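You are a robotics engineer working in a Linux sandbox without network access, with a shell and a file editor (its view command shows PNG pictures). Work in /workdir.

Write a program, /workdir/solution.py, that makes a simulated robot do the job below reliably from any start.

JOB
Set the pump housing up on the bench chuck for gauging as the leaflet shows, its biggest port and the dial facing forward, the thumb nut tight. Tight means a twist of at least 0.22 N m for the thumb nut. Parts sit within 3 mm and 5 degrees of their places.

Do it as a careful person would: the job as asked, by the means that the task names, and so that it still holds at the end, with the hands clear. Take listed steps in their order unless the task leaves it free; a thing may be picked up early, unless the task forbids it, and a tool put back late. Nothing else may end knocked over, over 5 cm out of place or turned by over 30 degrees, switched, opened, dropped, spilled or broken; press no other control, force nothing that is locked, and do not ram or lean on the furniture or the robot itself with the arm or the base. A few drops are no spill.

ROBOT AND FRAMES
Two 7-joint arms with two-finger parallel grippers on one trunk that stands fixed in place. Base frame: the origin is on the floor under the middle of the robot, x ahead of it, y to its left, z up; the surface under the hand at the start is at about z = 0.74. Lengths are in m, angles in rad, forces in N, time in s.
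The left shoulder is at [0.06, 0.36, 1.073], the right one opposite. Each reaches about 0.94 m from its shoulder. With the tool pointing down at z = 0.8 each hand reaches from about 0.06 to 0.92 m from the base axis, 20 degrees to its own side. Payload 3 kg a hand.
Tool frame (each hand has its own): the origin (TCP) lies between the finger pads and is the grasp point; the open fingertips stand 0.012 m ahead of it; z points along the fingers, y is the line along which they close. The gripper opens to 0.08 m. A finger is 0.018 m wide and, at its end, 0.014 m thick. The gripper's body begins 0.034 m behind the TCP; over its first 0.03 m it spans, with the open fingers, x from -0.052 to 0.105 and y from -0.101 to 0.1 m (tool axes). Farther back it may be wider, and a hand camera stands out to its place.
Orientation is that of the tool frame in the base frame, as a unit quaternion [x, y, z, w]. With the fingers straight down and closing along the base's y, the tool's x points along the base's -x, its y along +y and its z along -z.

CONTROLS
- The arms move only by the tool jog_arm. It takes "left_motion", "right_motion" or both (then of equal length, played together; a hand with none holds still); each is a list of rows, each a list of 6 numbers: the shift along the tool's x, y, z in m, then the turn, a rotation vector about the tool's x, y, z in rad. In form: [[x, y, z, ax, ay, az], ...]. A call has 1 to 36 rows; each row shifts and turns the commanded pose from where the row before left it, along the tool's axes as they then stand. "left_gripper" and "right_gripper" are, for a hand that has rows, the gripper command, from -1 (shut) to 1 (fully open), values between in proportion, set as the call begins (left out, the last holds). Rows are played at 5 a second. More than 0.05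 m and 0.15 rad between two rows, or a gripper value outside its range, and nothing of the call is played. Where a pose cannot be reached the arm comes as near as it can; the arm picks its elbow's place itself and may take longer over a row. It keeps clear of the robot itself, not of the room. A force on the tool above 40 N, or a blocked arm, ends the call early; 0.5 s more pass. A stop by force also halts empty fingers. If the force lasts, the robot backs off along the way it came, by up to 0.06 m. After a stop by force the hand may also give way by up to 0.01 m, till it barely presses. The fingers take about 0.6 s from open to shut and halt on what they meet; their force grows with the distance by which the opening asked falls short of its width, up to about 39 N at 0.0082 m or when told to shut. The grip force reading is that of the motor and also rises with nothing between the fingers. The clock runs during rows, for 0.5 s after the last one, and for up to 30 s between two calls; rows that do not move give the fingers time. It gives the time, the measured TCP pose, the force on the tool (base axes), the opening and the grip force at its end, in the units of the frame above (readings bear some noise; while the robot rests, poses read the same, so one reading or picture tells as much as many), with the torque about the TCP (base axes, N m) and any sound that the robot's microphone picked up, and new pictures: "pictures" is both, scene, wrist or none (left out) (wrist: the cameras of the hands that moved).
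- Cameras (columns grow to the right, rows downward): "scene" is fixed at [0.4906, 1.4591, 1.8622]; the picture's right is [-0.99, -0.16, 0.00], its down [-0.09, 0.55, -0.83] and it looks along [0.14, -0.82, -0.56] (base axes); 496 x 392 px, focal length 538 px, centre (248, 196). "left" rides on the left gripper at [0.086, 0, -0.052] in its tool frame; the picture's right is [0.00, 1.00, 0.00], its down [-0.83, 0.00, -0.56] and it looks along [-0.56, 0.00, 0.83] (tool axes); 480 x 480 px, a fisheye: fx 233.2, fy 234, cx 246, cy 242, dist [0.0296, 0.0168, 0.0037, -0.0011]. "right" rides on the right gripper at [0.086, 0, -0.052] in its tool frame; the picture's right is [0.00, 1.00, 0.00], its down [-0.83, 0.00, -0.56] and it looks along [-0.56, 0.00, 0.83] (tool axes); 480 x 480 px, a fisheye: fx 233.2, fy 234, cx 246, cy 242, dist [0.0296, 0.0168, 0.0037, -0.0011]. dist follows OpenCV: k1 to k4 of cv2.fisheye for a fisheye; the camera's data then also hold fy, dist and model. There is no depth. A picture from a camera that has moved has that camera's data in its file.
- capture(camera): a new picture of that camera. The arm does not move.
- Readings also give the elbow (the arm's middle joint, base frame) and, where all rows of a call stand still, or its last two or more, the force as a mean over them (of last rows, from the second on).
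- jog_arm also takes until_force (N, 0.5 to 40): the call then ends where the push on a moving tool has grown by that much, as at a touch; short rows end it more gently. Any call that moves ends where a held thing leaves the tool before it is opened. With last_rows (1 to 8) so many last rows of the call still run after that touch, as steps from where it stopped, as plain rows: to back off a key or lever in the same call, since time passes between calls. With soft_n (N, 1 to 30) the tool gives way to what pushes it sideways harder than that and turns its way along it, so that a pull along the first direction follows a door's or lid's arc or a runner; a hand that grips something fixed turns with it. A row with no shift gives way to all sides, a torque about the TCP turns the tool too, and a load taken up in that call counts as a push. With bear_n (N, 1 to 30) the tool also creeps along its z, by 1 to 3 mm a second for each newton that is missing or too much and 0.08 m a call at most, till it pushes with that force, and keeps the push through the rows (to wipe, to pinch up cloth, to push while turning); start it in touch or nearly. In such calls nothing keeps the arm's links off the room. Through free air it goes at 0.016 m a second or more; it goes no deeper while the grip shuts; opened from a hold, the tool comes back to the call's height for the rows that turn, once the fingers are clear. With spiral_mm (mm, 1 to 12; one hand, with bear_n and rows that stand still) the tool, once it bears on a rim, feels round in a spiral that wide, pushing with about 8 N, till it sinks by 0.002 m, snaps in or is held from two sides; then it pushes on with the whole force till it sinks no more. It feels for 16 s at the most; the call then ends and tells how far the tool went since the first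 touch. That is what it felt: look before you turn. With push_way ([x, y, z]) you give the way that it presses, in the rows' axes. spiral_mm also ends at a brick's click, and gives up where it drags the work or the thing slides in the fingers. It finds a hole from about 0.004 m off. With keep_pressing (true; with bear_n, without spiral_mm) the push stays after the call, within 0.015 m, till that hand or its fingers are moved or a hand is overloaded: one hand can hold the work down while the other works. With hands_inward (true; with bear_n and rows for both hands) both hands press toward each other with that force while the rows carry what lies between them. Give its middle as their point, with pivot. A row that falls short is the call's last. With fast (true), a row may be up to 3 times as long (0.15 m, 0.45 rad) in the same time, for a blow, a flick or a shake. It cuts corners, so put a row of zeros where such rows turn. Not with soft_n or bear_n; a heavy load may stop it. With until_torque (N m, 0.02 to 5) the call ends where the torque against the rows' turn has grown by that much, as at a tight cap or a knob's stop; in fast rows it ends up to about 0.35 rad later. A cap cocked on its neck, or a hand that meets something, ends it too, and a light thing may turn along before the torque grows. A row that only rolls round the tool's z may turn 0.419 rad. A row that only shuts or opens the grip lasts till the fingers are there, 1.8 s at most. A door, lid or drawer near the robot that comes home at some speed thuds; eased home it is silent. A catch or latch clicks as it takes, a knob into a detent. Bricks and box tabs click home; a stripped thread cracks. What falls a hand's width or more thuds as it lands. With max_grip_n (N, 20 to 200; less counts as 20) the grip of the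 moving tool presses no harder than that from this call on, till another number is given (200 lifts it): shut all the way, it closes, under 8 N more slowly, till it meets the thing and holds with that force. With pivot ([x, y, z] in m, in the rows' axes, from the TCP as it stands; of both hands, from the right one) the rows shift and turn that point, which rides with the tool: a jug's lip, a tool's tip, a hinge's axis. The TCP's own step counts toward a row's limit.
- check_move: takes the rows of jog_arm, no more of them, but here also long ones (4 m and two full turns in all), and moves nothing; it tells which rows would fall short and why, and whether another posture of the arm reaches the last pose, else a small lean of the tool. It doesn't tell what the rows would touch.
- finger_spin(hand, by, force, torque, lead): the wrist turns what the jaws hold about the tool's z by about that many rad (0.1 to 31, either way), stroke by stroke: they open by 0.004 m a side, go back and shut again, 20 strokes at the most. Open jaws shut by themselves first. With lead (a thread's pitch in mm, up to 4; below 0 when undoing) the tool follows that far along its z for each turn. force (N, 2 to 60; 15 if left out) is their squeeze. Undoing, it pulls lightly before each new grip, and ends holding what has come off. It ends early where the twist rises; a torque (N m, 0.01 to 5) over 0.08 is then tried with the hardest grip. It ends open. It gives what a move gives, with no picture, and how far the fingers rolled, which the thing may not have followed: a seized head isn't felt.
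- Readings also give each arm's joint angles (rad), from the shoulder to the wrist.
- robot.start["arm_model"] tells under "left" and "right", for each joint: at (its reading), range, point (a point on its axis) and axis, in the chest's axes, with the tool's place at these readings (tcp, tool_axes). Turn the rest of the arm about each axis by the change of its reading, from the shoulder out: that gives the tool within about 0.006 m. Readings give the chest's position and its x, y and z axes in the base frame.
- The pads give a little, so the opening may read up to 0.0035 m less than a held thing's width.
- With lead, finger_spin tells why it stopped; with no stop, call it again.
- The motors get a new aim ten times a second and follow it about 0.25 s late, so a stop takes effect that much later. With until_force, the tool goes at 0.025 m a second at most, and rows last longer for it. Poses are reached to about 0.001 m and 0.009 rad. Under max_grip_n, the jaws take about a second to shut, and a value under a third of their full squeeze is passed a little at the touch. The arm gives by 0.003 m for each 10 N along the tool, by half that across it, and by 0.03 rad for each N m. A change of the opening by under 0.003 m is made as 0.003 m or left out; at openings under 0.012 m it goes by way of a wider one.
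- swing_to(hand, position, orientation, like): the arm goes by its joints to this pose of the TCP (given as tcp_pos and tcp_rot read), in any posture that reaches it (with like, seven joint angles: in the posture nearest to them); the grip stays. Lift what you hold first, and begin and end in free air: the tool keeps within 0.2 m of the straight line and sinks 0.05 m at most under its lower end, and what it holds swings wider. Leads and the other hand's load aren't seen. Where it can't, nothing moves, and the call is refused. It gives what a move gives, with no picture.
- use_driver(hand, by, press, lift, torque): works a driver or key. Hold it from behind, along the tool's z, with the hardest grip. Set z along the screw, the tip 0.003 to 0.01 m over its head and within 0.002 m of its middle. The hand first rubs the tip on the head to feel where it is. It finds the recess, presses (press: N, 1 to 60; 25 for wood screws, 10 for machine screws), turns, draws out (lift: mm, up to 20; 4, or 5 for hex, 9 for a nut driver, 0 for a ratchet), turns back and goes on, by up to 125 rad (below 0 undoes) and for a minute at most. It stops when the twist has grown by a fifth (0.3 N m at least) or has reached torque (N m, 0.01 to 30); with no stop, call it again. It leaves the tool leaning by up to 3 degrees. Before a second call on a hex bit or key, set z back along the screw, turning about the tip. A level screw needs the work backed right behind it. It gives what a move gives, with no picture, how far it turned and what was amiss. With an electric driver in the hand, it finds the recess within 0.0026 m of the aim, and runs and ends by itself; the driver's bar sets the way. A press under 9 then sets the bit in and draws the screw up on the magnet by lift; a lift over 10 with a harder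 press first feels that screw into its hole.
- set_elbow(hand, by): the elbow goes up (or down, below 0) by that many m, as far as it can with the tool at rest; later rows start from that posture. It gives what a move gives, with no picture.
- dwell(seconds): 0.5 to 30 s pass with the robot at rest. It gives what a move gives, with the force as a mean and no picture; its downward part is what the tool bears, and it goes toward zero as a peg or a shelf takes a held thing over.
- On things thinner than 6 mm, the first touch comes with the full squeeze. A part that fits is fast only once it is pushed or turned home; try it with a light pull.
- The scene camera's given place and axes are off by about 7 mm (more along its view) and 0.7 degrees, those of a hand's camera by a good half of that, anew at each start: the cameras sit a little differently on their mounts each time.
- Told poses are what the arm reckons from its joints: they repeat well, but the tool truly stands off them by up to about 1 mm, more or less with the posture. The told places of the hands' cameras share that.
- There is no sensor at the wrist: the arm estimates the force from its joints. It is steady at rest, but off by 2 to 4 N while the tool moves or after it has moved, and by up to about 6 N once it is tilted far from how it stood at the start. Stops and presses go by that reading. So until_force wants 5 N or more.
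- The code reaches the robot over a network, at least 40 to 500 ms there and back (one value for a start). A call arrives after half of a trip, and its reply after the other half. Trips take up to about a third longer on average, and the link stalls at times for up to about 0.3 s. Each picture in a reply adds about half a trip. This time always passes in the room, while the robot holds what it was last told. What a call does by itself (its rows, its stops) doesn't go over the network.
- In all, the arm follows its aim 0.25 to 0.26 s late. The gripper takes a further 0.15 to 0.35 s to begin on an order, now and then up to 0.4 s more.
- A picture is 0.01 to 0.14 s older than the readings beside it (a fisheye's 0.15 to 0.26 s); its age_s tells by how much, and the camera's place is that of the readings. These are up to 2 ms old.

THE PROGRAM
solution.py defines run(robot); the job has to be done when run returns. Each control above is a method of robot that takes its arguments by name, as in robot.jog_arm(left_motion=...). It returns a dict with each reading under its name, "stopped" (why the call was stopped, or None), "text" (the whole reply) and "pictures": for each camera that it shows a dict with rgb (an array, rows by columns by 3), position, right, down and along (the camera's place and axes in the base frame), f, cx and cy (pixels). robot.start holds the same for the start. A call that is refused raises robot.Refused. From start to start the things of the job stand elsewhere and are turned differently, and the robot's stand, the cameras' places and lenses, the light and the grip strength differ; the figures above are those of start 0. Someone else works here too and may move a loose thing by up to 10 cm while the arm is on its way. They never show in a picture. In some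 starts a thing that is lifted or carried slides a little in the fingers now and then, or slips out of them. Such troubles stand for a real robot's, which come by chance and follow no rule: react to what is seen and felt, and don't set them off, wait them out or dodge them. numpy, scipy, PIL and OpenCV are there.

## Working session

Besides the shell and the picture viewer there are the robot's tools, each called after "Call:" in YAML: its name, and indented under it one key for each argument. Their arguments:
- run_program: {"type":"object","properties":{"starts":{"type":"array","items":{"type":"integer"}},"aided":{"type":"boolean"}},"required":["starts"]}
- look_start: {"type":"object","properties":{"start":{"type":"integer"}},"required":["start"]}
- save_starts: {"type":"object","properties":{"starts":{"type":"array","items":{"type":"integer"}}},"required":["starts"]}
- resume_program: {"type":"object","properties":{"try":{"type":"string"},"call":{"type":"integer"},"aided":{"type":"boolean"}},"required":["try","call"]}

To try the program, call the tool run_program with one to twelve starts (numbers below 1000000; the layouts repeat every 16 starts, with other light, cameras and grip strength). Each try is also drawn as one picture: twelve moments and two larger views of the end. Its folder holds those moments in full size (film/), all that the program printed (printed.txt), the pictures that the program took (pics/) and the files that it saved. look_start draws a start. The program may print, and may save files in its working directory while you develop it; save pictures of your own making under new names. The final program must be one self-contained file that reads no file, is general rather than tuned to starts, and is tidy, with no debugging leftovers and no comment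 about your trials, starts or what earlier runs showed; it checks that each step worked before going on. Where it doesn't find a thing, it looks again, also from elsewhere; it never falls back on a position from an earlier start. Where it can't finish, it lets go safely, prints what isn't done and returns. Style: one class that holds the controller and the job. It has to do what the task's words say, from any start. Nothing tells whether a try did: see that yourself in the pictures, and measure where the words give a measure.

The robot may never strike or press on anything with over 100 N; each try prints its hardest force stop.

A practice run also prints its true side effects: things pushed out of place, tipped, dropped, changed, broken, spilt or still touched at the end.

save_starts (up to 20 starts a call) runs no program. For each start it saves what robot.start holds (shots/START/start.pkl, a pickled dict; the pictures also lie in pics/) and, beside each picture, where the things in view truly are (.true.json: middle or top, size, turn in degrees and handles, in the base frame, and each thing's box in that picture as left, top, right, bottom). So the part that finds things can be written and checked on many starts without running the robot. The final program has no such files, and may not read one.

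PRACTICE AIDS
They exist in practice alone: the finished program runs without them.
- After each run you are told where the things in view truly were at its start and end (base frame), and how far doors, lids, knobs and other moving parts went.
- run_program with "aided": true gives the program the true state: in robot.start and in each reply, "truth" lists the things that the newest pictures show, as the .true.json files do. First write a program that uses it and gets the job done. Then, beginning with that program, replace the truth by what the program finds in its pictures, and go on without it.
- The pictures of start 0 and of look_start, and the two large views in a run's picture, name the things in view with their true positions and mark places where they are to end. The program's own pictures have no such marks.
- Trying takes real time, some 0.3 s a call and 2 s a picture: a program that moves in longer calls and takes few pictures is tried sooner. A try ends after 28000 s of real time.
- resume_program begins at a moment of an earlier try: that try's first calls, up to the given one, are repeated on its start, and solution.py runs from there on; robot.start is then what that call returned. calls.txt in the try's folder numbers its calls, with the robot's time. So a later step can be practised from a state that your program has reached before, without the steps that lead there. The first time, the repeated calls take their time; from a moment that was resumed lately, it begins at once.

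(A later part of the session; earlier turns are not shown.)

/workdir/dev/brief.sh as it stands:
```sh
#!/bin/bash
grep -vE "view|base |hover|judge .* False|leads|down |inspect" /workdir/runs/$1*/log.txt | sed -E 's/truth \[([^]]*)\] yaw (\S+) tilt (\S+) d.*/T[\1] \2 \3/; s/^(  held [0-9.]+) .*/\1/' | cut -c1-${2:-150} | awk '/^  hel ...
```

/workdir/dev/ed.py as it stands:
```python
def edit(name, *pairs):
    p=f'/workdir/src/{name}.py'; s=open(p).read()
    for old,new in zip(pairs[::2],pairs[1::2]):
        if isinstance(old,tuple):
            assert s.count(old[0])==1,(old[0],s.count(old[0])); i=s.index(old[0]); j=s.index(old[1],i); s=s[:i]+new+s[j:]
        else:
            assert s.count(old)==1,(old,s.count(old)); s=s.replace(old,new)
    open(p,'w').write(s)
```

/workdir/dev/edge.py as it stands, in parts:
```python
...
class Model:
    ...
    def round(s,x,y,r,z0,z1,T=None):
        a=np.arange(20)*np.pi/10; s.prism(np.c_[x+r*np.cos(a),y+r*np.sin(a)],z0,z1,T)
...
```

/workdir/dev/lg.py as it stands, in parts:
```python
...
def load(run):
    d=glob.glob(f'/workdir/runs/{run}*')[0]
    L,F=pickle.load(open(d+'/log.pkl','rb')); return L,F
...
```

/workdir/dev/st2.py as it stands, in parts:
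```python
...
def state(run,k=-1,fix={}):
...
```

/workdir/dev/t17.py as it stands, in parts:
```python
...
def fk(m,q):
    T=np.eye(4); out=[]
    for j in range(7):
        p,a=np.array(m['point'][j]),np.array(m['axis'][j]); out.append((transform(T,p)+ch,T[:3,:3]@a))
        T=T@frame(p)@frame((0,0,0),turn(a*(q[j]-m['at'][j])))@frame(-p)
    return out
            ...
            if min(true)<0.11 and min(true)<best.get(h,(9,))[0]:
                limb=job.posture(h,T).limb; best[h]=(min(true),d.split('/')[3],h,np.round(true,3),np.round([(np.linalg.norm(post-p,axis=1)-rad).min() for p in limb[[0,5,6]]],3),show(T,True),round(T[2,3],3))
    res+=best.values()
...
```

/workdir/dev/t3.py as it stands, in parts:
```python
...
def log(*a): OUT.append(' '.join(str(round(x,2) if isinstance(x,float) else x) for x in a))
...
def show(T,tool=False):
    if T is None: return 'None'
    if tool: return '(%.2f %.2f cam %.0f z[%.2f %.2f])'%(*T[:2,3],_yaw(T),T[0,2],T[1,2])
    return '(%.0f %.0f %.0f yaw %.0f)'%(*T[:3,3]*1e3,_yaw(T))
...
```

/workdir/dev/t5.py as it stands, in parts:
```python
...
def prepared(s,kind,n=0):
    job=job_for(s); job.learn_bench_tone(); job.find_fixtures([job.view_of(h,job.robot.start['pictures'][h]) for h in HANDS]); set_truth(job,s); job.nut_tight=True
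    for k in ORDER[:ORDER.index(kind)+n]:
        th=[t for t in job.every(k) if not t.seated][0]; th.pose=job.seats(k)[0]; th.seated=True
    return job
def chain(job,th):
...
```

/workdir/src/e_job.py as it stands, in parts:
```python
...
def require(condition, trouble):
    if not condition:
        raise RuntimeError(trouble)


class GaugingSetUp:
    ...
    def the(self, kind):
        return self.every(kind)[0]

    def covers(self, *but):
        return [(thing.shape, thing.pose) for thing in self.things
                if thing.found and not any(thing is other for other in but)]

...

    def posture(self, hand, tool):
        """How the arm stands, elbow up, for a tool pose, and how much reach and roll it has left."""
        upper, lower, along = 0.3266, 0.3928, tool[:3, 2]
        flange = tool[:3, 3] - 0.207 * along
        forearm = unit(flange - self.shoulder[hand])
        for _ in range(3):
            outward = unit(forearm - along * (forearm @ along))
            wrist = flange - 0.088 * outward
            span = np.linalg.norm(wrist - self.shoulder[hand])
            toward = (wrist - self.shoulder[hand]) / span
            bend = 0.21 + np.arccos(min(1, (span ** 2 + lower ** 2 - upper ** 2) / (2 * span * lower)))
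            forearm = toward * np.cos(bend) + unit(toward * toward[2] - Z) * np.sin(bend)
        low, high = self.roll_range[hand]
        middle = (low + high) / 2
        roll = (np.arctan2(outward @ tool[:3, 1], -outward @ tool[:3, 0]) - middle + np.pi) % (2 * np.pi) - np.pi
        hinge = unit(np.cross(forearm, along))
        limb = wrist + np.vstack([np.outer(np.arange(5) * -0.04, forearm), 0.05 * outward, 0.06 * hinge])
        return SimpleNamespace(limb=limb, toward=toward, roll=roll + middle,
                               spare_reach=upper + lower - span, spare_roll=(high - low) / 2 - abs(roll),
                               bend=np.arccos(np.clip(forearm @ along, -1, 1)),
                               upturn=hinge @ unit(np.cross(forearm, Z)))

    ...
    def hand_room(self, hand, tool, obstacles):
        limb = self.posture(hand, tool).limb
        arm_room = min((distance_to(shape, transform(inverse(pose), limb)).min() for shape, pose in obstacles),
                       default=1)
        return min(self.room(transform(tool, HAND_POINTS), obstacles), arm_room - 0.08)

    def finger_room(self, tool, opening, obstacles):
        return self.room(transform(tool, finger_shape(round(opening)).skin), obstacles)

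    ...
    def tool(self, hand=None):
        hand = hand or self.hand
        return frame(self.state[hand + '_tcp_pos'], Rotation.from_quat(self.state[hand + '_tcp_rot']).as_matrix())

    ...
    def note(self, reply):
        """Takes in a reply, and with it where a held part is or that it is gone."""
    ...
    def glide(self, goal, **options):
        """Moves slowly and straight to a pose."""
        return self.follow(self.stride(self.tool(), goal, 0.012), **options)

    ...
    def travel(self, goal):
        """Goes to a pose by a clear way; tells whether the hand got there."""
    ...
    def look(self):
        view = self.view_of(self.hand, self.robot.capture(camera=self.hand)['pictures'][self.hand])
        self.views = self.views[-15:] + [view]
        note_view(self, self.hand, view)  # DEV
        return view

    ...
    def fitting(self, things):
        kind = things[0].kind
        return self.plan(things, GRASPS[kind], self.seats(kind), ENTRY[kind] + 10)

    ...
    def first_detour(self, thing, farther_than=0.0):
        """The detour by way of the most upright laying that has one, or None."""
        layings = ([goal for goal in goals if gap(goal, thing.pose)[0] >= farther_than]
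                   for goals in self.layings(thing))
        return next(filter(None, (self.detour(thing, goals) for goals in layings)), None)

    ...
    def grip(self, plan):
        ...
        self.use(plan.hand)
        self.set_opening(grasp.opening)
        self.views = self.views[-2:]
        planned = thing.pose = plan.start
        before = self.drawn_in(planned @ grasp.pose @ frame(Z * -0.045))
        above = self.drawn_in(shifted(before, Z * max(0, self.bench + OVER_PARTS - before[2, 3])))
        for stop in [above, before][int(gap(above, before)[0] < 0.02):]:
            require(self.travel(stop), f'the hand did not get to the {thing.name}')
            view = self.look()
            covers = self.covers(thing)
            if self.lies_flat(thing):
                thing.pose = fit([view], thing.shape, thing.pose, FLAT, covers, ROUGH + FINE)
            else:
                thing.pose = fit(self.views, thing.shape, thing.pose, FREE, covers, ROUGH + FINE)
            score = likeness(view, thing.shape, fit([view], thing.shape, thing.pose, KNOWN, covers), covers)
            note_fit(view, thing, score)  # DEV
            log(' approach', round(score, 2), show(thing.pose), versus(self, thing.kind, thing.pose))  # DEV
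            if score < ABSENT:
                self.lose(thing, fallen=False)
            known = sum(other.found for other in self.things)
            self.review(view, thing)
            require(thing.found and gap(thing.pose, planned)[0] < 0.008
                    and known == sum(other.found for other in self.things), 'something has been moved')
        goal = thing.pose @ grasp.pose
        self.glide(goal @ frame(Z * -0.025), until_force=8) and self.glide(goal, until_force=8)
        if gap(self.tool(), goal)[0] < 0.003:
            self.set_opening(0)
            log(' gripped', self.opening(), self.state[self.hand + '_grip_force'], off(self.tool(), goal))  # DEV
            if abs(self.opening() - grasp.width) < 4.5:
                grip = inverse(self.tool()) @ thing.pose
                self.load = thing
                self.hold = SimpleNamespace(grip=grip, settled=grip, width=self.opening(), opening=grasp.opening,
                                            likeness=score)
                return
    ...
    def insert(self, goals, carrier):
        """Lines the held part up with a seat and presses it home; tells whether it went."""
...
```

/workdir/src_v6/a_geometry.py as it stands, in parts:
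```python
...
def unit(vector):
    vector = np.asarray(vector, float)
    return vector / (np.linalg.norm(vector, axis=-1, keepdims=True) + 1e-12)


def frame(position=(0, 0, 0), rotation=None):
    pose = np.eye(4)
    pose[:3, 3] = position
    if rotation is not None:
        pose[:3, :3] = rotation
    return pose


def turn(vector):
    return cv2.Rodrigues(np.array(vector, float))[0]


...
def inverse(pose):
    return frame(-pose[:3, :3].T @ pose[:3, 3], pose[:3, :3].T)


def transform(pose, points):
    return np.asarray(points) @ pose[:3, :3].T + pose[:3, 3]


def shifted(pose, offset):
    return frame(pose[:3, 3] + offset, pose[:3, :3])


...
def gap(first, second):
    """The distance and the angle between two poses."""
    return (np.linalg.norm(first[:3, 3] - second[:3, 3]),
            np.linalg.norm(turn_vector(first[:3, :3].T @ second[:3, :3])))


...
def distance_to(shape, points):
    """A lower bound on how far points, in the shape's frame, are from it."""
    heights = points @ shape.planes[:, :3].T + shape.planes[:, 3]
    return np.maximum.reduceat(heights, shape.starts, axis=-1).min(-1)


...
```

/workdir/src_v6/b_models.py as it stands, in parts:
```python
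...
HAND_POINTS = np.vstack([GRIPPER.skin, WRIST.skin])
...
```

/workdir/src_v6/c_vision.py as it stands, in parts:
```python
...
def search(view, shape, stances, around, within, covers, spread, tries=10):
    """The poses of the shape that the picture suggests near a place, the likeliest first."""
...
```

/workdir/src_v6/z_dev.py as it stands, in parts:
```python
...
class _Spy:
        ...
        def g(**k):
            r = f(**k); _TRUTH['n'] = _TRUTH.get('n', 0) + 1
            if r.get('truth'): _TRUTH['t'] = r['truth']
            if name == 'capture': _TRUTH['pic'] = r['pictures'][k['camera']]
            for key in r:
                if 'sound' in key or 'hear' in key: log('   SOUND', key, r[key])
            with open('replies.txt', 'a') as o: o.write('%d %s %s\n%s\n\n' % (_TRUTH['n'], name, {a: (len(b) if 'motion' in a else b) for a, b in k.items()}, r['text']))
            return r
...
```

```bash
cd /workdir/dev; export OMP_NUM_THREADS=1 OPENBLAS_NUM_THREADS=1; cat > /tmp/e.py <<'EOF'
import sys; sys.path.insert(0,'/workdir/dev')
from ed import edit
edit('e_job',
"""        limb = wrist + np.vstack([np.outer(np.arange(5) * -0.04, forearm), 0.05 * outward, 0.06 * hinge])
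""",
"""        limb = wrist + np.vstack([np.outer(np.arange(5) * -0.04, forearm), 0.075 * hinge + 0.015 * forearm])
""", "arm_room - 0.08)", "arm_room - 0.075)",
"""        body = min(self.hand_room(hand, at, obstacles) for at in (tool, backed, raised))
        return np.inf if body < 0.004 - slack else cost + max(0, 0.018 - body) * 60
""",
"""        body = min(self.hand_room(hand, at, obstacles) for at in (tool, backed, raised))
        way_in = (shifted(tool @ frame(Z * -STAND_OFF), Z * up) for up in (0, 0.03, 0.06, 0.09))
        if body < 0.004 - slack or any(self.hand_room(hand, at, obstacles) < min(0.008, body) for at in way_in):
            return np.inf
        return cost + max(0, 0.018 - body) * 60
""",
"OVER_PARTS = 0.145\n", "OVER_PARTS = 0.145\nSTAND_OFF = 0.045\n",
"planned @ grasp.pose @ frame(Z * -0.045)", "planned @ grasp.pose @ frame(Z * -STAND_OFF)",
"self.tool() @ frame(Z * -0.045)", "self.tool() @ frame(Z * -STAND_OFF)")
EOF
python3 /tmp/e.py; (python3 t3.py 0 16 p > o2.txt &) ; cat > t18.py <<'EOF'
from t5 import *
for run,P in (('036_start201',pickle.load(open('nut201.pkl','rb'))),('029_start105',frame((0.8318,-0.2124,0.7676),turn(X*np.pi)))):
    L,F=load(run); job=state(run,len(L)-1); d=job.the('dial'); d.pose=state(run,20).the('dial').pose; d.seated=False; d.found=True
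    n=job.the('nut'); n.seated=False; n.found=True; n.pose=P; t0=time.time(); print(run,' '.join(chain(job,n)),time.time()-t0)
EOF
python3 t18.py; sleep 45; sed 's/chuck[^|]*|/|/; s/ [0-9]*s$//' o2.txt > /tmp/o2; sed 's/ [0-9]*s$//' /tmp/o1 | diff - /tmp/o2
```

```text
036_start201 x x x x 8.889687776565552
029_start105 x x x x 27.824296474456787
2c2
< 1 | jaw l 0.5 | jaw l 1.0 | jaw l 2.2 INDIRECT | hou l 1.1 | dis r 0.6 | arm r 1.3 | nut r 0.9 | dia r 0.9
---
> 1 | jaw l 0.5 | jaw l 1.0 | jaw l 2.2 INDIRECT | hou l 1.1 | dis r 0.6 | arm r 2.2 INDIRECT | nut r 0.9 | dia r 0.9
5,6c5,6
< 4 | jaw l 0.5 | jaw l 0.7 | jaw l 1.4 | hou l 0.6 | dis r 0.6 | arm r 0.7 | nut r 0.4 | dia r 0.7
< 5 | jaw l 0.6 | jaw l 0.8 | jaw l 0.9 | hou l 0.5 | dis r 0.6 | arm r 2.3 | nut r 0.5 | dia r 0.5
---
> 4 | jaw l 0.5 | jaw l 0.7 | jaw l 1.4 | hou l 0.6 | dis r 0.6 | arm r 0.7 | nut r 0.4 | dia r 1.0
> 5 | jaw l 0.6 | jaw l 0.8 | jaw l 0.9 | hou l 0.5 | dis r 0.6 | arm r 2.2 INDIRECT | nut r 0.5 | dia r 0.5
8c8
< 7 | jaw l 0.6 | jaw l 1.1 | jaw l 2.0 INDIRECT | hou l 0.6 | dis r 0.6 | arm r 2.1 | nut r 1.0 | dia r 0.5
---
> 7 | jaw l 0.6 | jaw l 1.1 | jaw l 2.0 INDIRECT | hou l 0.6 | dis r 0.6 | arm r 2.1 | nut r 1.0 | dia r 0.6
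11,16c11
< 10 | jaw l 0.5 | jaw l 0.7 | jaw l 0.9 | hou l 0.5 | dis r 0.6 | arm r 0.6 | nut r 0.4 | dia r 2.0
< 11 | jaw l 0.5 | jaw l 0.6 | jaw l 2.4 INDIRECT | hou l 0.6 | dis r 0.6 | arm r 1.2 | nut r 0.5 | dia r 1.6
< 12 | jaw l 0.8 | jaw l 0.9 | jaw l 1.9 INDIRECT | hou l 0.6 | dis r 0.6 | arm r 0.6 | nut r 0.7 | dia r 1.0
< 13 | jaw l 0.6 | jaw l 0.6 | jaw l 1.3 | hou l 0.6 | dis r 0.6 | arm r 2.1 | nut r 0.4 | dia r 0.6
< 14 | jaw l 0.6 | jaw l 1.1 | jaw l 2.2 | hou l 0.6 | dis r 0.6 | arm r 0.6 | nut r 0.4 | dia r 1.1
< 15 | jaw l 1.1 | jaw l 1.6 | jaw l 1.4 INDIRECT | hou l 0.7 | dis r 0.6 | arm r 2.2 | nut r 0.6 | dia r 0.5
---
> 10 | jaw l 0.5 | jaw l 0.7 | jaw l 0.9 | hou l 0.5 | dis r 0.6 | arm r 0.6 | nut r 0.4 | dia r 2.7
```

```bash
cd /workdir/dev; export OMP_NUM_THREADS=1 OPENBLAS_NUM_THREADS=1; cat > /tmp/e.py <<'EOF'
import sys; sys.path.insert(0,'/workdir/dev')
from ed import edit
edit('e_job',
"""        if body < 0.004 - slack or any(self.hand_room(hand, at, obstacles) < min(0.008, body) for at in way_in):
""",
"""        if body < NARROW - slack or any(self.hand_room(hand, at, obstacles) < NARROW - slack for at in way_in):
""",
"STAND_OFF = 0.045\n", "STAND_OFF = 0.045\nROOMY, NARROW = 0.015, 0.004\n",
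"""            onward = self.crossing([start, *low][count], goal)
            if onward:
                return low[:count] + onward
        return None

    def crossing(self, start, goal):
""",
"""            onward = self.crossing([start, *low][count], goal, ROOMY)
            if onward:
                return low[:count] + onward
        return self.crossing(start, goal, NARROW - self.slack)

    def crossing(self, start, goal, clearance):
""",
"""            return min(0.015, *(room - 0.001 + 0.2 * np.linalg.norm((pose - end)[:2, 3]) + 0.02 * gap(pose, end)[1]
                                for room, end in ends))
""",
"""            return min(clearance, *(room - 0.001 + 0.2 * np.linalg.norm((pose - end)[:2, 3]) + 0.02 * gap(pose, end)[1]
                                    for room, end in ends))
""")
EOF
python3 /tmp/e.py; (python3 t3.py 0 16 p > o2.txt &) ; cat >> t18.py <<'EOF'
    job.slack=0.002; print([(t.kind,t.seated,show(t.pose)) for t in job.things if t.kind in('dial','rest','arm','leaflet')]); d.found=False; p=job.first_detour(n); d.found=True; print('freed',p and p.cost); p=job.first_detour(d,0.1); print('aside',p and p.cost)
EOF
python3 t18.py; sleep 75; sed 's/chuck[^|]*|/|/; s/ [0-9]*s$//' o2.txt > /tmp/o2; sed 's/ [0-9]*s$//' /tmp/o1 | diff - /tmp/o2
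```

```text
036_start201 x x x x 13.169005393981934
[('leaflet', False, '(974 153 743 yaw 0)'), ('arm', True, '(760 -77 965 yaw 90)'), ('dial', False, '(854 -260 823 yaw 21)'), ('rest', False, '(857 -262 738 yaw 21)')]
freed None
aside 6.42459520718414
029_start105 x x x x 28.89720129966736
[('leaflet', False, '(972 153 743 yaw 0)'), ('arm', True, '(760 -77 965 yaw 90)'), ('dial', False, '(855 -260 824 yaw 21)'), ('rest', False, '(856 -260 740 yaw 21)')]
freed None
aside 6.389110610731474
2c2
< 1 | jaw l 0.5 | jaw l 1.0 | jaw l 2.2 INDIRECT | hou l 1.1 | dis r 0.6 | arm r 1.3 | nut r 0.9 | dia r 0.9
---
> 1 | jaw l 0.5 | jaw l 1.0 | jaw l 2.2 INDIRECT | hou l 1.1 | dis r 0.6 | arm r 2.2 INDIRECT | nut r 0.9 | dia r 0.9
5,6c5,6
< 4 | jaw l 0.5 | jaw l 0.7 | jaw l 1.4 | hou l 0.6 | dis r 0.6 | arm r 0.7 | nut r 0.4 | dia r 0.7
< 5 | jaw l 0.6 | jaw l 0.8 | jaw l 0.9 | hou l 0.5 | dis r 0.6 | arm r 2.3 | nut r 0.5 | dia r 0.5
---
> 4 | jaw l 0.5 | jaw l 0.7 | jaw l 1.4 | hou l 0.6 | dis r 0.6 | arm r 0.7 | nut r 0.4 | dia r 1.0
> 5 | jaw l 0.6 | jaw l 0.8 | jaw l 0.9 | hou l 0.5 | dis r 0.6 | arm r 2.2 INDIRECT | nut r 0.5 | dia r 0.5
8c8
< 7 | jaw l 0.6 | jaw l 1.1 | jaw l 2.0 INDIRECT | hou l 0.6 | dis r 0.6 | arm r 2.1 | nut r 1.0 | dia r 0.5
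---
> 7 | jaw l 0.6 | jaw l 1.1 | jaw l 2.0 INDIRECT | hou l 0.6 | dis r 0.6 | arm r 2.1 | nut r 1.0 | dia r 0.6
11,12c11,12
< 10 | jaw l 0.5 | jaw l 0.7 | jaw l 0.9 | hou l 0.5 | dis r 0.6 | arm r 0.6 | nut r 0.4 | dia r 2.0
< 11 | jaw l 0.5 | jaw l 0.6 | jaw l 2.4 INDIRECT | hou l 0.6 | dis r 0.6 | arm r 1.2 | nut r 0.5 | dia r 1.6
---
> 10 | jaw l 0.5 | jaw l 0.7 | jaw l 0.9 | hou l 0.5 | dis r 0.6 | arm r 0.6 | nut r 0.4 | dia r 2.7
> 11 | jaw l 0.5 | jaw l 0.6 | jaw l 2.4 INDIRECT | hou l 0.6 | dis r 0.6 | arm r 1.2 | nut r 0.5 | dia r 4.0 INDIRECT
```

```bash
cd /workdir/dev; export OMP_NUM_THREADS=1 OPENBLAS_NUM_THREADS=1; cat > /tmp/e.py <<'EOF'
import sys; sys.path.insert(0,'/workdir/dev')
from ed import edit
edit('e_job',
"""        arm_room = min((distance_to(shape, transform(inverse(pose), limb)).min() for shape, pose in obstacles),
                       default=1)
        return min(self.room(transform(tool, HAND_POINTS), obstacles), arm_room - 0.075)
""",
"""        arm_room = min((cdist(transform(inverse(pose), limb), shape.skin).min() for shape, pose in obstacles),
                       default=1)
        return min(self.room(transform(tool, HAND_POINTS), obstacles), arm_room - LIMB_RADIUS)
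""", "STAND_OFF = 0.045\n", "STAND_OFF = 0.045\nLIMB_RADIUS = 0.083\n")
edit('a_geometry', "from scipy.spatial import ConvexHull\n", "from scipy.spatial import ConvexHull\nfrom scipy.spatial.distance import cdist\n")
EOF
python3 /tmp/e.py; (python3 t3.py 0 16 p > o2.txt &) ; python3 t18.py; sleep 70; sed 's/chuck[^|]*|/|/; s/ [0-9]*s$//' o2.txt > /tmp/o2; sed 's/ [0-9]*s$//' /tmp/o1 | diff - /tmp/o2
```

```text
036_start201 x x x x 8.101918935775757
[('leaflet', False, '(974 153 743 yaw 0)'), ('arm', True, '(760 -77 965 yaw 90)'), ('dial', False, '(854 -260 823 yaw 21)'), ('rest', False, '(857 -262 738 yaw 21)')]
freed None
aside 6.42459520718414
029_start105 x x r6.4 ASIDE-dial(669 -241 750 yaw 0) r3.9 [1.0.-0.]t r1.2 [0.0.1.]t r0.4 OK 26.700417280197144
[('leaflet', False, '(972 153 743 yaw 0)'), ('arm', True, '(760 -77 965 yaw 90)'), ('dial', False, '(855 -260 824 yaw 21)'), ('rest', False, '(856 -260 740 yaw 21)')]
freed 3.9129099743796822
aside 6.389110610731474
6c6
< 5 | jaw l 0.6 | jaw l 0.8 | jaw l 0.9 | hou l 0.5 | dis r 0.6 | arm r 2.3 | nut r 0.5 | dia r 0.5
---
> 5 | jaw l 0.6 | jaw l 0.8 | jaw l 0.9 | hou l 0.5 | dis r 0.6 | arm r 2.2 INDIRECT | nut r 0.5 | dia r 0.5
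11,13c11,13
< 10 | jaw l 0.5 | jaw l 0.7 | jaw l 0.9 | hou l 0.5 | dis r 0.6 | arm r 0.6 | nut r 0.4 | dia r 2.0
< 11 | jaw l 0.5 | jaw l 0.6 | jaw l 2.4 INDIRECT | hou l 0.6 | dis r 0.6 | arm r 1.2 | nut r 0.5 | dia r 1.6
< 12 | jaw l 0.8 | jaw l 0.9 | jaw l 1.9 INDIRECT | hou l 0.6 | dis r 0.6 | arm r 0.6 | nut r 0.7 | dia r 1.0
---
> 10 | jaw l 0.5 | jaw l 0.7 | jaw l 0.9 | hou l 0.5 | dis r 0.6 | arm r 0.6 | nut r 0.4 | dia r 2.7
> 11 | jaw l 0.5 | jaw l 0.6 | jaw l 2.4 INDIRECT | hou l 0.6 | dis r 0.6 | arm r 1.2 | nut r 0.5 | dia r 4.2 INDIRECT
> 12 | jaw l 0.8 | jaw l 0.9 | jaw l 1.8 INDIRECT | hou l 0.6 | dis r 0.6 | arm r 0.6 | nut r 0.7 | dia r 1.0
```

```bash
cd /workdir/dev; export OMP_NUM_THREADS=1 OPENBLAS_NUM_THREADS=1; cat > t19.py <<'EOF'
from t5 import *
import t3
for s,kind in ((5,'arm'),(10,'dial'),(11,'dial')):
    job=prepared(s,kind); th=job.the(kind); names=[t.kind for t in job.things if t.found and t is not th]; obs=job.covers(th)
    t3.LIMB_RADIUS=0.05; t3.STAND_OFF=-0.0; p=job.fitting([th]); t3.LIMB_RADIUS=0.083; t3.STAND_OFF=0.045
    T=p.start@p.grasp.pose; print(s,kind,p.cost,show(T,True))
    for nm,at in [('tool',T),('backed',T@frame(Z*-0.025)),('raised',shifted(T,Z*0.03))]+[('up%.2f'%u,shifted(T@frame(Z*-0.045),Z*u)) for u in (0,0.03,0.06,0.09)]:
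        limb=job.posture(p.hand,at).limb
        print('  ',nm,min((round(1e3*job.room(transform(at,HAND_POINTS),[o])),k) for o,k in zip(obs,names)),(np.min([cdist(transform(inverse(o[1]),limb),o[0].skin).min(1) for o in obs],0)*1e3).round())
EOF
python3 t19.py; grep -h -A3 "PLAN dial" ../runs/029_start10[0-9]/log.txt ../runs/028_start9[01]/log.txt | grep PLAN | cut -c1-120
```

```text
5 arm 2.5443379118881024 (0.79 -0.19 cam -101 z[0.03 0.17])
   tool (18, 'rest') [154. 174. 199. 228. 259.  84.]
   backed (22, 'rest') [159. 182. 210. 240. 271.  90.]
   raised (27, 'rest') [156. 180. 209. 239. 271.  89.]
   up0.00 (27, 'dial') [166. 191. 219. 249. 282. 100.]
   up0.03 (37, 'dial') [175. 201. 230. 262. 296. 109.]
   up0.06 (60, 'chuck') [185. 213. 244. 277. 312. 124.]
   up0.09 (60, 'chuck') [198. 228. 259. 293. 329. 144.]
10 dial 2.914667779290134 (0.82 -0.17 cam 104 z[-0.12 0.49])
   tool (25, 'arm') [172. 182. 198. 221. 248. 114.]
   backed (26, 'arm') [187. 197. 213. 235. 261. 135.]
   raised (19, 'arm') [177. 189. 207. 231. 259. 128.]
   up0.00 (31, 'arm') [200. 210. 226. 247. 272. 153.]
   up0.03 (31, 'arm') [211. 221. 238. 259. 284. 171.]
   up0.06 (40, 'chuck') [225. 236. 252. 272. 297. 193.]
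   up0.09 (55, 'chuck') [242. 252. 267. 287. 310. 217.]
11 dial 1.7925069768229542 (0.84 -0.17 cam 5 z[0.14 0.28])
   tool (12, 'arm') [135. 156. 182. 213. 246.  64.]
   backed (12, 'arm') [146. 169. 197. 228. 262.  82.]
   raised (8, 'arm') [142. 165. 194. 226. 260.  81.]
   up0.00 (12, 'arm') [157. 182. 210. 242. 276.  98.]
   up0.03 (12, 'arm') [171. 196. 226. 258. 292. 121.]
   up0.06 (18, 'nut') [188. 214. 243. 274. 308. 147.]
   up0.09 (22, 'nut') [208. 233. 261. 292. 325. 174.]
PLAN dial right True 0.62 pick (0.830 -0.215 0.827 cam 7 z[0.34 0.04]) place (0.758 0.020 1.017 cam -0 z[0.34 0.00]) t 5
PLAN dial right True 0.52 pick (0.855 -0.299 0.827 cam 7 z[0.34 0.04]) place (0.758 0.020 1.017 cam 0 z[0.34 -0.00]) t 5
PLAN dial right True 1.03 pick (0.824 -0.288 0.828 cam 17 z[0.17 0.05]) place (0.759 0.020 1.018 cam 0 z[0.17 0.00]) t 6
PLAN dial right True 0.48 pick (0.839 -0.252 0.828 cam -34 z[0.29 -0.19]) place (0.759 0.021 1.018 cam 0 z[0.34 0.00]) t
PLAN dial right True 1.02 pick (0.810 -0.249 0.826 cam -145 z[0.28 0.20]) place (0.759 0.019 1.017 cam -180 z[0.34 0.00]
PLAN dial right True 0.96 pick (0.809 -0.249 0.827 cam -141 z[0.27 0.21]) place (0.759 0.019 1.017 cam -180 z[0.34 0.00]
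PLAN dial right True 2.07 pick (0.822 -0.168 0.831 cam -169 z[0.11 0.29]) place (0.759 0.017 1.019 cam 177 z[0.17 0.25])
PLAN dial right True 2.59 pick (0.823 -0.167 0.826 cam 103 z[-0.11 0.49]) place (0.760 0.017 1.014 cam 90 z[0.00 0.50]) 
```

```bash
cd /workdir/dev; for r in 016_start43 025_start59 027_start75 025_start69 028_start85 029_start101; do grep -h "PLAN dial\|PLAN arm" ../runs/$r/log.txt | cut -c1-120 | sed "s/^/$r /"; done; cat >> t17.py <<'EOF'
print()
for r in ('016_start43','025_start59','027_start75','028_start85','029_start101'):
    for b in open(f'/workdir/runs/{r}/replies.txt').read().split('\n\n'):
        h='right'; g=re.search(h+r'_joint angles: (\[.*?\])',b)
        if not g: continue
        T=frame(eval(re.search(h+r'_tcp_pos: (\[.*?\])',b).group(1)),Rotation.from_quat(eval(re.search(h+r'_tcp_rot: (\[.*?\])',b).group(1))).as_matrix())
        if T[0,3]>0.77 and T[1,3]>-0.2 and T[2,3]<0.84 and T[1,3]<-0.1:
            J=fk(job.robot.start['arm_model'][h],eval(g.group(1))); w=J[5][0]; a=J[5][1]; limb=job.posture(h,T).limb
            print(r,show(T,True),'true',w,a,round((np.linalg.norm(post-w-0.075*a,axis=1)-rad).min(),3),'model',limb[0],round((np.linalg.norm(post-limb[5],axis=1)-rad).min(),3),g.group(1)); break
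EOF
sed -i 's/limb\[\[0,5,6\]\]/limb[[0,5]]/; s/^for r in sorted(res.*//' t17.py; python3 t17.py
```

```text
016_start43 PLAN arm right True 1.08 pick (0.759 -0.275 0.756 cam 121 z[-0.26 0.43]) place (0.760 -0.058 0.982 cam 90 z[0.00 0.50]) 
016_start43 PLAN dial right True 1.67 pick (0.838 -0.168 0.828 cam 5 z[0.14 0.27]) place (0.760 0.019 1.018 cam -3 z[0.17 0.26]) t 5
025_start59 PLAN arm right True 1.08 pick (0.759 -0.275 0.756 cam 121 z[-0.25 0.43]) place (0.760 -0.058 0.980 cam 90 z[-0.00 0.50])
025_start59 PLAN dial right True 1.54 pick (0.837 -0.168 0.831 cam 5 z[0.14 0.27]) place (0.758 0.018 1.020 cam -2 z[0.17 0.25]) t 5
027_start75 PLAN arm right True 1.26 pick (0.759 -0.275 0.756 cam 121 z[-0.17 0.29]) place (0.760 -0.058 0.982 cam 90 z[-0.00 0.34])
027_start75 PLAN dial right True 1.54 pick (0.837 -0.170 0.831 cam 5 z[0.14 0.27]) place (0.759 0.018 1.020 cam -3 z[0.17 0.25]) t 8
025_start69 PLAN arm right True 2.35 pick (0.787 -0.192 0.756 cam -101 z[0.04 0.17]) place (0.760 0.011 0.982 cam -90 z[-0.00 0.17])
025_start69 PLAN dial right True 0.51 pick (0.855 -0.301 0.827 cam 7 z[0.34 0.04]) place (0.759 0.020 1.017 cam 0 z[0.34 -0.00]) t 4
028_start85 PLAN arm right True 2.34 pick (0.788 -0.191 0.757 cam -101 z[0.03 0.17]) place (0.761 0.012 0.983 cam -90 z[-0.00 0.18])
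028_start85 PLAN dial right True 0.52 pick (0.855 -0.300 0.827 cam 7 z[0.34 0.04]) place (0.759 0.020 1.017 cam -0 z[0.34 0.00]) t 6
029_start101 PLAN arm right True 2.34 pick (0.787 -0.192 0.755 cam -101 z[0.03 0.17]) place (0.760 0.012 0.982 cam -90 z[-0.00 0.17])
029_start101 PLAN dial right True 0.52 pick (0.855 -0.299 0.827 cam 7 z[0.34 0.04]) place (0.758 0.020 1.017 cam 0 z[0.34 -0.00]) t 5

016_start43 (0.84 -0.17 cam 5 z[0.14 0.28]) true [ 0.727 -0.247  1.008] [-0.287  0.929  0.232] 0.112 model [ 0.723 -0.223  1.014] 0.079 [-0.143, 1.122, 0.55, 1.138, -0.307, 0.798, -2.972]
025_start59 (0.84 -0.17 cam 5 z[0.13 0.27]) true [ 0.727 -0.246  1.011] [-0.293  0.93   0.222] 0.112 model [ 0.723 -0.222  1.016] 0.079 [-0.14, 1.115, 0.545, 1.141, -0.312, 0.805, -2.976]
027_start75 (0.84 -0.17 cam 5 z[0.14 0.28]) true [ 0.725 -0.247  1.01 ] [-0.293  0.929  0.227] 0.114 model [ 0.721 -0.223  1.016] 0.081 [-0.148, 1.108, 0.55, 1.159, -0.311, 0.789, -2.979]
028_start85 (0.79 -0.20 cam -101 z[0.03 0.17]) true [ 0.695 -0.259  0.998] [-0.295  0.943  0.153] 0.132 model [ 0.691 -0.236  1.002] 0.094 [-0.14, 0.988, 0.44, 1.374, -0.278, 0.792, -1.075]
029_start101 (0.79 -0.20 cam -101 z[0.03 0.17]) true [ 0.693 -0.255  0.997] [-0.245  0.957  0.158] 0.127 model [ 0.691 -0.237  0.999] 0.094 [-0.079, 0.969, 0.356, 1.379, -0.178, 0.778, -1.14]
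```

```bash
cd /workdir/dev; export OMP_NUM_THREADS=1 OPENBLAS_NUM_THREADS=1; cat > /tmp/e.py <<'EOF'
import sys; sys.path.insert(0,'/workdir/dev')
from ed import edit
edit('e_job',
"""        hinge = unit(np.cross(forearm, along))
        limb = wrist + np.vstack([np.outer(np.arange(5) * -0.04, forearm), 0.075 * hinge + 0.015 * forearm])
        return SimpleNamespace(limb=limb, toward=toward, roll=roll + middle,
""",
"""        return SimpleNamespace(wrist=wrist, forearm=forearm, toward=toward, roll=roll + middle,
""", "upturn=hinge @ unit(", "upturn=unit(np.cross(forearm, along)) @ unit(",
"""        limb = self.posture(hand, tool).limb
        arm_room = min((cdist(transform(inverse(pose), limb), shape.skin).min() for shape, pose in obstacles),
                       default=1)
        return min(self.room(transform(tool, HAND_POINTS), obstacles), arm_room - LIMB_RADIUS)
""",
"""        posture = self.posture(hand, tool)
        forearm = posture.wrist - np.outer(np.arange(5) * 0.04, posture.forearm)
        arm_room = min((distance_to(shape, transform(inverse(pose), forearm)).min() for shape, pose in obstacles),
                       default=1)
        return min(self.room(transform(tool, HAND_POINTS), obstacles), arm_room - 0.075)
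""", "LIMB_RADIUS = 0.083\n", "",
"""            require(self.travel(stop), f'the hand did not get to the {thing.name}')
""",
"""            require(self.travel(stop), f'the hand did not get to the {thing.name}')
            if self.slack:
                self.note(self.robot.set_elbow(hand=self.hand, by=0.1))
                log('  elbow', self.state[self.hand + '_elbow'], self.state[self.hand + '_joint angles'], self.state['text'][:150])  # DEV
""")
edit('a_geometry', "from scipy.spatial.distance import cdist\n", "")
EOF
python3 /tmp/e.py; (python3 t3.py 0 16 p > o2.txt &) ; python3 t18.py; sleep 60; sed 's/chuck[^|]*|/|/; s/ [0-9]*s$//' o2.txt > /tmp/o2; sed 's/ [0-9]*s$//' /tmp/o1 | diff - /tmp/o2;  python3 mkres.py 036_start201 65 "first=state(run,20); d=job.the('dial'); d.pose=first.the('dial').pose; d.seated=False; n=job.the('nut'); n.seated=False; n.found=False; n.fallen=True; n.pose=pickle.load(open('nut201.pkl','rb')); job.hand='right'"
```

```text
036_start201 x x r7.0 [0.90.0.4] r2.4 [0.0.1.] r0.4 OK 11.073585033416748
[('leaflet', False, '(974 153 743 yaw 0)'), ('arm', True, '(760 -77 965 yaw 90)'), ('dial', False, '(854 -260 823 yaw 21)'), ('rest', False, '(857 -262 738 yaw 21)')]
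freed 6.616474427034211
aside 6.42459520718414
029_start105 x x r6.4 ASIDE-dial(669 -241 750 yaw 0) r3.6 [1.0.-0.]t r1.2 [0.0.1.]t r0.4 OK 27.066413640975952
[('leaflet', False, '(972 153 743 yaw 0)'), ('arm', True, '(760 -77 965 yaw 90)'), ('dial', False, '(855 -260 824 yaw 21)'), ('rest', False, '(856 -260 740 yaw 21)')]
freed 3.6073512392147706
aside 6.389110610731474
1845 lines
[('housing', True, True), ('disc', True, True), ('arm', True, True), ('jaw', True, True), ('jaw', True, True), ('jaw', True, True), ('nut', False, False)]
```

Call:
resume_program:
  try: "035_start201"
  call: 288
  aided: true

```text
start 201: the program ran to its end; ended at 1085 s after 139 calls; force stops 0; side effects: none; picture: runs/038_start201/film.png
truly, at the start (base frame, m): top jaw middle [0.569, 0.142, 0.754], turned -117.0 degrees; top jaw middle [0.632, 0.142, 0.754], turned -116.0 degrees; top jaw middle [0.804, 0.2, 0.754], turned -115.0 degrees; pump housing middle [0.836, 0.338, 0.784], turned -87.0 degrees; setting disc middle [0.615, -0.105, 0.775], turned -114.0 degrees; gauge arm middle [0.772, -0.272, 0.747], turned -96.0 degrees; dial gauge middle [0.854, -0.26, 0.802], turned -69.0 degrees; thumb nut middle [0.608, -0.337, 0.754], turned -88.0 degrees; gauge rest middle [0.855, -0.26, 0.765], turned -69.0 degrees
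truly, at the end (base frame, m): top jaw middle [0.73, 0.02, 0.827], turned -179.0 degrees; top jaw middle [0.775, 0.046, 0.827], turned 60.0 degrees; top jaw middle [0.775, -0.006, 0.827], turned -60.0 degrees; pump housing middle [0.758, 0.02, 0.874], turned -102.0 degrees; setting disc middle [0.761, 0.021, 0.899], turned 112.0 degrees; gauge arm middle [0.76, -0.029, 0.972], turned -91.0 degrees; dial gauge middle [0.76, 0.02, 0.991], turned -90.0 degrees; thumb nut middle [0.76, -0.077, 0.993], turned -43.0 degrees
Setback: the fingers cannot get at the thumb nut.
Setback: the fingers cannot get at the thumb nut.
Setback: the fingers did not close on the thumb nut.
Setback: the fingers did not close on the thumb nut.
The set-up is complete.
real s 644 cpu 56 views 43
```

```bash
cd /workdir; dev/brief.sh 038_start201 260 | head -50
```

```text
  found nut 0.78 (906.8 -194.4 756.0 yaw -176.4 up[-57.2 -3.6 -0.00]) T[0.893, -0.195, 0.757] -87.0 90
  LOST nut fallen False
SETBACK the fingers cannot get at the thumb nut t 656.0
  found nut 0.78 (907.2 -194.0 756.1 yaw -175.9 up[-57.1 -4.1 -0.00]) T[0.893, -0.195, 0.757] -87.0 90
  LOST nut fallen False
SETBACK the fingers cannot get at the thumb nut t 670.5
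  found nut 0.78 (907.3 -194.1 756.1 yaw -175.9 up[-57.2 -4.1 -0.00]) T[0.893, -0.195, 0.757] -87.0 90
PLAN nut right False 6.98 pick (0.890 -0.200 0.763 cam 108 z[0.33 0.52]) place (0.680 -0.265 0.762 cam 90 z[-0.01 0.50]) t 685.5
  elbow [0.3459, -0.2338, 1.1669] [0.531, 1.045, -0.45, 1.131, 0.134, 0.696, 1.497] t: 699.8
left_tcp_pos: [0.4779, 0.3976, 1.0974]
left_tcp_rot: [-0.004, 1.0, -0.002, 0.0]
left_ft_force: [0.2, 1.1, -1.9]
left_torque: [-0.28, 0.02, 0.
  ... a0.74
  elbow [0.363, -0.25, 1.124] [0.424, 1.168, -0.295, 1.059, -0.049, 0.616, 1.616] t: 702.5
left_tcp_pos: [0.4778, 0.3977, 1.0975]
left_tcp_rot: [-0.004, 1.0, -0.002, 0.0]
left_ft_force: [0.1, 1.3, -2.1]
left_torque: [-0.28, 0.01, -0
  ... a0.72
   stopped: stopped in row 3 (right hand): the arm was blocked (forearm on something outside); the commanded pos
SETBACK the fingers did not close on the thumb nut t 708.0
PLAN nut right False 7.96 pick (0.889 -0.194 0.766 cam 106 z[0.38 -0.18]) place (0.680 -0.265 0.762 cam 90 z[-0.01 0.50]) t 708.0
  elbow [0.351, -0.25, 1.1727] [0.443, 1.016, -0.311, 1.129, -0.045, 0.698, 1.59] t: 715.6
left_tcp_pos: [0.4779, 0.3975, 1.0975]
left_tcp_rot: [-0.004, 1.0, -0.002, 0.0]
left_ft_force: [1.2, 1.3, -1.6]
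left_torque: [-0.26, 0.14, -0
  ... a0.76
  elbow [0.363, -0.249, 1.125] [0.429, 1.168, -0.305, 1.054, -0.037, 0.625, 1.618] t: 718.2
left_tcp_pos: [0.4779, 0.3976, 1.0975]
left_tcp_rot: [-0.004, 1.0, -0.002, 0.0]
left_ft_force: [1.0, 1.5, -1.6]
left_torque: [-0.26, 0.08, -0
  ... a0.74
   stopped: stopped in row 3 (right hand): the arm was blocked; the commanded pose is now the measured one
SETBACK the fingers did not close on the thumb nut t 722.3
PLAN nut right False 8.04 pick (0.889 -0.194 0.766 cam -75 z[0.37 -0.19]) place (0.680 -0.265 0.762 cam -90 z[-0.01 0.50]) t 722.3
  elbow [0.3639, -0.2949, 1.173] [0.18, 1.005, 0.11, 1.089, -0.527, 0.777, -1.332] t: 739.2
left_tcp_pos: [0.4779, 0.3975, 1.0975]
left_tcp_rot: [-0.004, 1.0, -0.002, 0.0]
left_ft_force: [0.8, 0.5, 0.2]
left_torque: [-0.11, 0.06, -0.
  ... a0.75
  elbow [0.375, -0.2909, 1.127] [0.195, 1.15, 0.082, 1.026, -0.546, 0.696, -1.292] t: 741.8
left_tcp_pos: [0.4779, 0.3976, 1.0975]
left_tcp_rot: [-0.004, 1.0, -0.002, 0.0]
left_ft_force: [0.8, 0.4, 0.1]
left_torque: [-0.08, 0.07, -0.
  ... a0.6
```

```bash
cd /workdir/dev; export OMP_NUM_THREADS=1; ./brief.sh 038_start201 170 | grep -v "^left_\|elbow" | tail -n +21 | head -40; cat > /tmp/e.py <<'EOF'
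import sys; sys.path.insert(0,'/workdir/dev')
from ed import edit
edit('e_job',
("            if self.slack:\n                self.note(self.robot.set_elbow", "            view = self.look()"), "",
'''    def posture(self, hand, tool):
        """How the arm stands, elbow up, for a tool pose, and how much reach and roll it has left."""
''',
'''    def posture(self, hand, tool, elbow=Z):
        """How the arm stands for a tool pose, its elbow pointing that way, and how much reach and roll it has left."""
''',
"unit(toward * toward[2] - Z) * np.sin(bend)", "unit(toward * (toward @ elbow) - elbow) * np.sin(bend)",
"""    def finger_room(self, tool, opening, obstacles):
""",
'''    def forearm_clear(self, tool):
        """Whether the side on which the forearm bulges stays clear at a nearby pose, as the elbow now stands."""
        posture = self.posture(self.hand, tool, self.state[self.hand + '_elbow'] - self.shoulder[self.hand])
        bulge = posture.wrist + 0.07 * unit(np.cross(posture.forearm, tool[:3, 2]))
        return all(np.linalg.norm(transform(pose, shape.skin) - bulge, axis=1).min() > 0.07
                   for shape, pose in self.covers())

    def finger_room(self, tool, opening, obstacles):
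''',
"""        self.glide(goal @ frame(Z * -0.025), until_force=8) and self.glide(goal, until_force=8)
""",
"""        if self.forearm_clear(goal) and self.glide(goal @ frame(Z * -0.025), until_force=8):
            self.glide(goal, until_force=8)
""")
EOF
python3 /tmp/e.py; cat > t20.py <<'EOF'
from t5 import *
import re
job=prepared(9,'dial'); fixed=[(t.shape,t.pose) for t in job.things if t.kind=='chuck']; res=[]
full=[(t.shape,t.pose) for t in job.things if t.kind in('chuck','arm')]
for d in sorted(glob.glob('/workdir/runs/0[123]*/replies.txt')):
    best=None; R=open(d).read().split('\n\n')
    for b,nx in zip(R,R[1:]):
        h=re.search(r"'(left|right)_motion",b)
        if not h or 'until_force' not in b: continue
        h=h.group(1); get=lambda k:np.array(eval(re.search(h+k+r': (\[.*?\])',b).group(1)))
        T=frame(get('_tcp_pos'),Rotation.from_quat(get('_tcp_rot')).as_matrix())
        P=job.posture(h,T,get('_elbow')-job.shoulder[h]); bulge=P.wrist+0.07*unit(np.cross(P.forearm,T[:3,2]))
        r=min(np.linalg.norm(transform(p,s.skin)-bulge,axis=1).min() for s,p in (full if h=='right' and T[0,3]>0.8 else fixed))
        if 'blocked' in b: print('BLOCKED',d.split('/')[3],round(r,3),show(T,True),T[2,3])
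        elif best is None or r<best[0]: best=(round(r,3),d.split('/')[3],h,show(T,True),T[2,3])
    if best: res.append(best)
for r in sorted(res)[:9]: print(*r)
EOF
python3 t20.py
```

```text
 gripped 27.9 37.1 [-0.62 -0.13 -0.10 | 0.2 0.0 0.3]
   slid 0.1 -> 0.18 [-2.23 -0.77 -0.79 | 1.2 -2.0 -0.6]
  ... 0.18 0.12
  released 0.64 0.0 (693.1 -241.4 755.1 yaw -174.8 up[-57.1 -5.2 -0.00])
  released 0.4 0.05 (695.1 -262.1 757.4 yaw -174.6 up[-57.0 -5.4 -0.00])
  released 0.42 0.07 (694.9 -260.0 756.9 yaw -174.6 up[-57.0 -5.3 -0.00])
  LOST nut fallen True
  found nut 0.75 (693.1 -233.5 756.7 yaw -177.9 up[-57.3 -2.1 -0.00]) T[0.679, -0.234, 0.757] -89.0 90
PLAN nut right False 2.32 pick (0.670 -0.234 0.763 cam -178 z[0.34 0.01]) place (0.680 -0.257 0.767 cam -90 z[0.00 -0.74]) t 782.3
  ... a0.74
  ... a0.56
 gripped 32.2 37.2 [-0.13 -0.41 0.81 | -0.0 -0.1 0.2]
  ... 0.39 0.47
   slid 0.47 -> 0.57 [-0.54 0.40 3.51 | -0.4 4.8 -0.8]
  ... 0.57 0.51
  released 0.13 0.0 (682.9 -257.8 739.2 yaw 90.0 up[0.0 0.0 1.00])
  released 0.12 0.11 (682.8 -257.9 739.4 yaw 90.1 up[0.0 -0.0 1.00])
  released 0.3 0.21 (676.8 -257.9 739.6 yaw 88.9 up[-0.0 -0.0 1.00])
  LOST nut fallen True
  found nut 0.79 (679.5 -246.6 739.4 yaw 90.3 up[0.0 0.0 1.00]) T[0.68, -0.246, 0.754] -15.0 0
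PLAN nut right True 0.39 pick (0.680 -0.247 0.760 cam -90 z[-0.00 -0.00]) place (0.760 -0.077 1.000 cam -180 z[0.00 -0.00]) t 833.1
  ... a0.71
  ... a0.66
 gripped 32.5 36.5 [-0.58 0.22 -0.11 | -0.2 0.1 -0.2]
  ... 0.55 0.54 0.51
  press {} [-0.40 -0.44 7.65 | -0.1 -0.2 -0.1] [-3.8, -1.8, 10.2]
  spin 18.85 [0.7599, -0.0771, 1.0049] 928.9
  spin 15.533 [0.7597, -0.0769, 1.0023] 994.2
   stopped: the twist at the wrist rose to the torque asked for
  spin 3.648 [0.7596, -0.0767, 1.0021] 1039.4
  released 0.67 0.0 (760.3 -77.8 978.8 yaw 90.2 up[-0.7 1.5 1.00])
  judge nut True [0.09 -0.71 -0.08 | -1.5 -0.7 -0.0] T[0.76, -0.077, 0.993] -43.0 0
PLAN dial right True 0.95 pick (0.853 -0.260 0.827 cam -159 z[0.32 0.12]) place (0.758 0.020 1.017 cam -180 z[0.34 0.00]) t 1040.8
  ... a0.81
 gripped 56.1 36.2 [-0.13 0.56 -0.24 | -0.4 -0.0 0.0]
  ... 0.87 0.82 0.82
  press {} [0.34 -0.14 1.04 | -0.1 -0.5 0.1] [0.2, 0.9, 8.9]
  released 0.81 0.0 (762.0 19.1 1012.4 yaw 0.6 up[-0.1 -0.2 1.00])
  judge dial True [2.22 -0.76 -0.81 | 0.2 -0.1 0.3] T[0.76, 0.02, 0.991] -90.0 0
BLOCKED 037_start201 0.064 (0.87 -0.19 cam 106 z[0.38 -0.18]) 0.7967
BLOCKED 037_start201 0.061 (0.86 -0.19 cam 105 z[0.38 -0.18]) 0.8014
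BLOCKED 038_start201 0.069 (0.88 -0.20 cam 106 z[0.38 -0.18]) 0.7747
BLOCKED 038_start201 0.057 (0.88 -0.19 cam 105 z[0.37 -0.19]) 0.7793
0.06 038_start201 right (0.88 -0.19 cam 105 z[0.38 -0.19]) 0.7879
0.078 014_start7 right (0.84 -0.25 cam -34 z[0.09 -0.06]) 0.8274
0.094 025_start58 right (0.68 -0.30 cam -149 z[-0.58 -0.33]) 0.7654
0.103 018_start45 right (0.60 -0.22 cam -180 z[-0.65 -0.00]) 0.7651
0.107 016_start43 right (0.84 -0.17 cam 5 z[0.14 0.28]) 0.8291
0.108 025_start59 right (0.84 -0.17 cam 5 z[0.13 0.27]) 0.8306
0.11 027_start75 right (0.84 -0.17 cam 5 z[0.14 0.28]) 0.8315
0.114 019_start53 right (0.79 -0.19 cam -101 z[0.04 0.17]) 0.7576
0.116 023_start50 right (0.64 -0.19 cam -164 z[-0.63 0.13]) 0.7855
```

```bash
cd /workdir/dev; export OMP_NUM_THREADS=1; sed -i 's/axis=1).min() > 0.07$/axis=1).min() > 0.075/' ../src/e_job.py; grep -n "> 0.075" ../src/e_job.py; tail -1 ../runs/029_start105/calls.txt; python3 mkres.py 029_start105 -1 "n=job.the('nut'); n.seated=False; n.found=False; n.fallen=True; n.pose=frame((0.8318,-0.2124,0.7676),turn(X*np.pi)); job.hand='right'; print([(t.kind,show(t.pose)) for t in job.things if t.kind=='dial'])"
```

```text
197:        return all(np.linalg.norm(transform(pose, shape.skin) - bulge, axis=1).min() > 0.075
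241 665.4 s jog_arm
1850 lines
[('dial', '(855 -260 824 yaw 21)')]
[('housing', True, True), ('disc', True, True), ('arm', True, True), ('jaw', True, True), ('jaw', True, True), ('jaw', True, True), ('nut', False, False)]
```

Call:
resume_program:
  try: "029_start105"
  call: 241
  aided: true

```text
start 105: the program ran to its end; ended at 1135 s after 139 calls; force stops 0; side effects: none; picture: runs/039_start105/film.png
truly, at the start (base frame, m): top jaw middle [0.569, 0.142, 0.754], turned -117.0 degrees; top jaw middle [0.632, 0.142, 0.754], turned -116.0 degrees; top jaw middle [0.804, 0.2, 0.754], turned -115.0 degrees; pump housing middle [0.836, 0.338, 0.784], turned -87.0 degrees; setting disc middle [0.615, -0.105, 0.775], turned -114.0 degrees; gauge arm middle [0.772, -0.272, 0.747], turned -96.0 degrees; dial gauge middle [0.854, -0.26, 0.802], turned -69.0 degrees; thumb nut middle [0.608, -0.337, 0.754], turned -88.0 degrees
truly, at the end (base frame, m): top jaw middle [0.775, -0.006, 0.827], turned -60.0 degrees; top jaw middle [0.775, 0.046, 0.827], turned 60.0 degrees; top jaw middle [0.73, 0.02, 0.827], turned 179.0 degrees; pump housing middle [0.758, 0.019, 0.874], turned -102.0 degrees; setting disc middle [0.761, 0.02, 0.899], turned 6.0 degrees; gauge arm middle [0.76, -0.029, 0.972], turned -90.0 degrees; dial gauge middle [0.76, 0.02, 0.991], turned -90.0 degrees; thumb nut middle [0.76, -0.077, 0.993], turned -36.0 degrees
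Setback: the fingers cannot get at the thumb nut.
Setback: the fingers cannot get at the thumb nut.
The set-up is complete.
real s 1166 cpu 55 views 47
```

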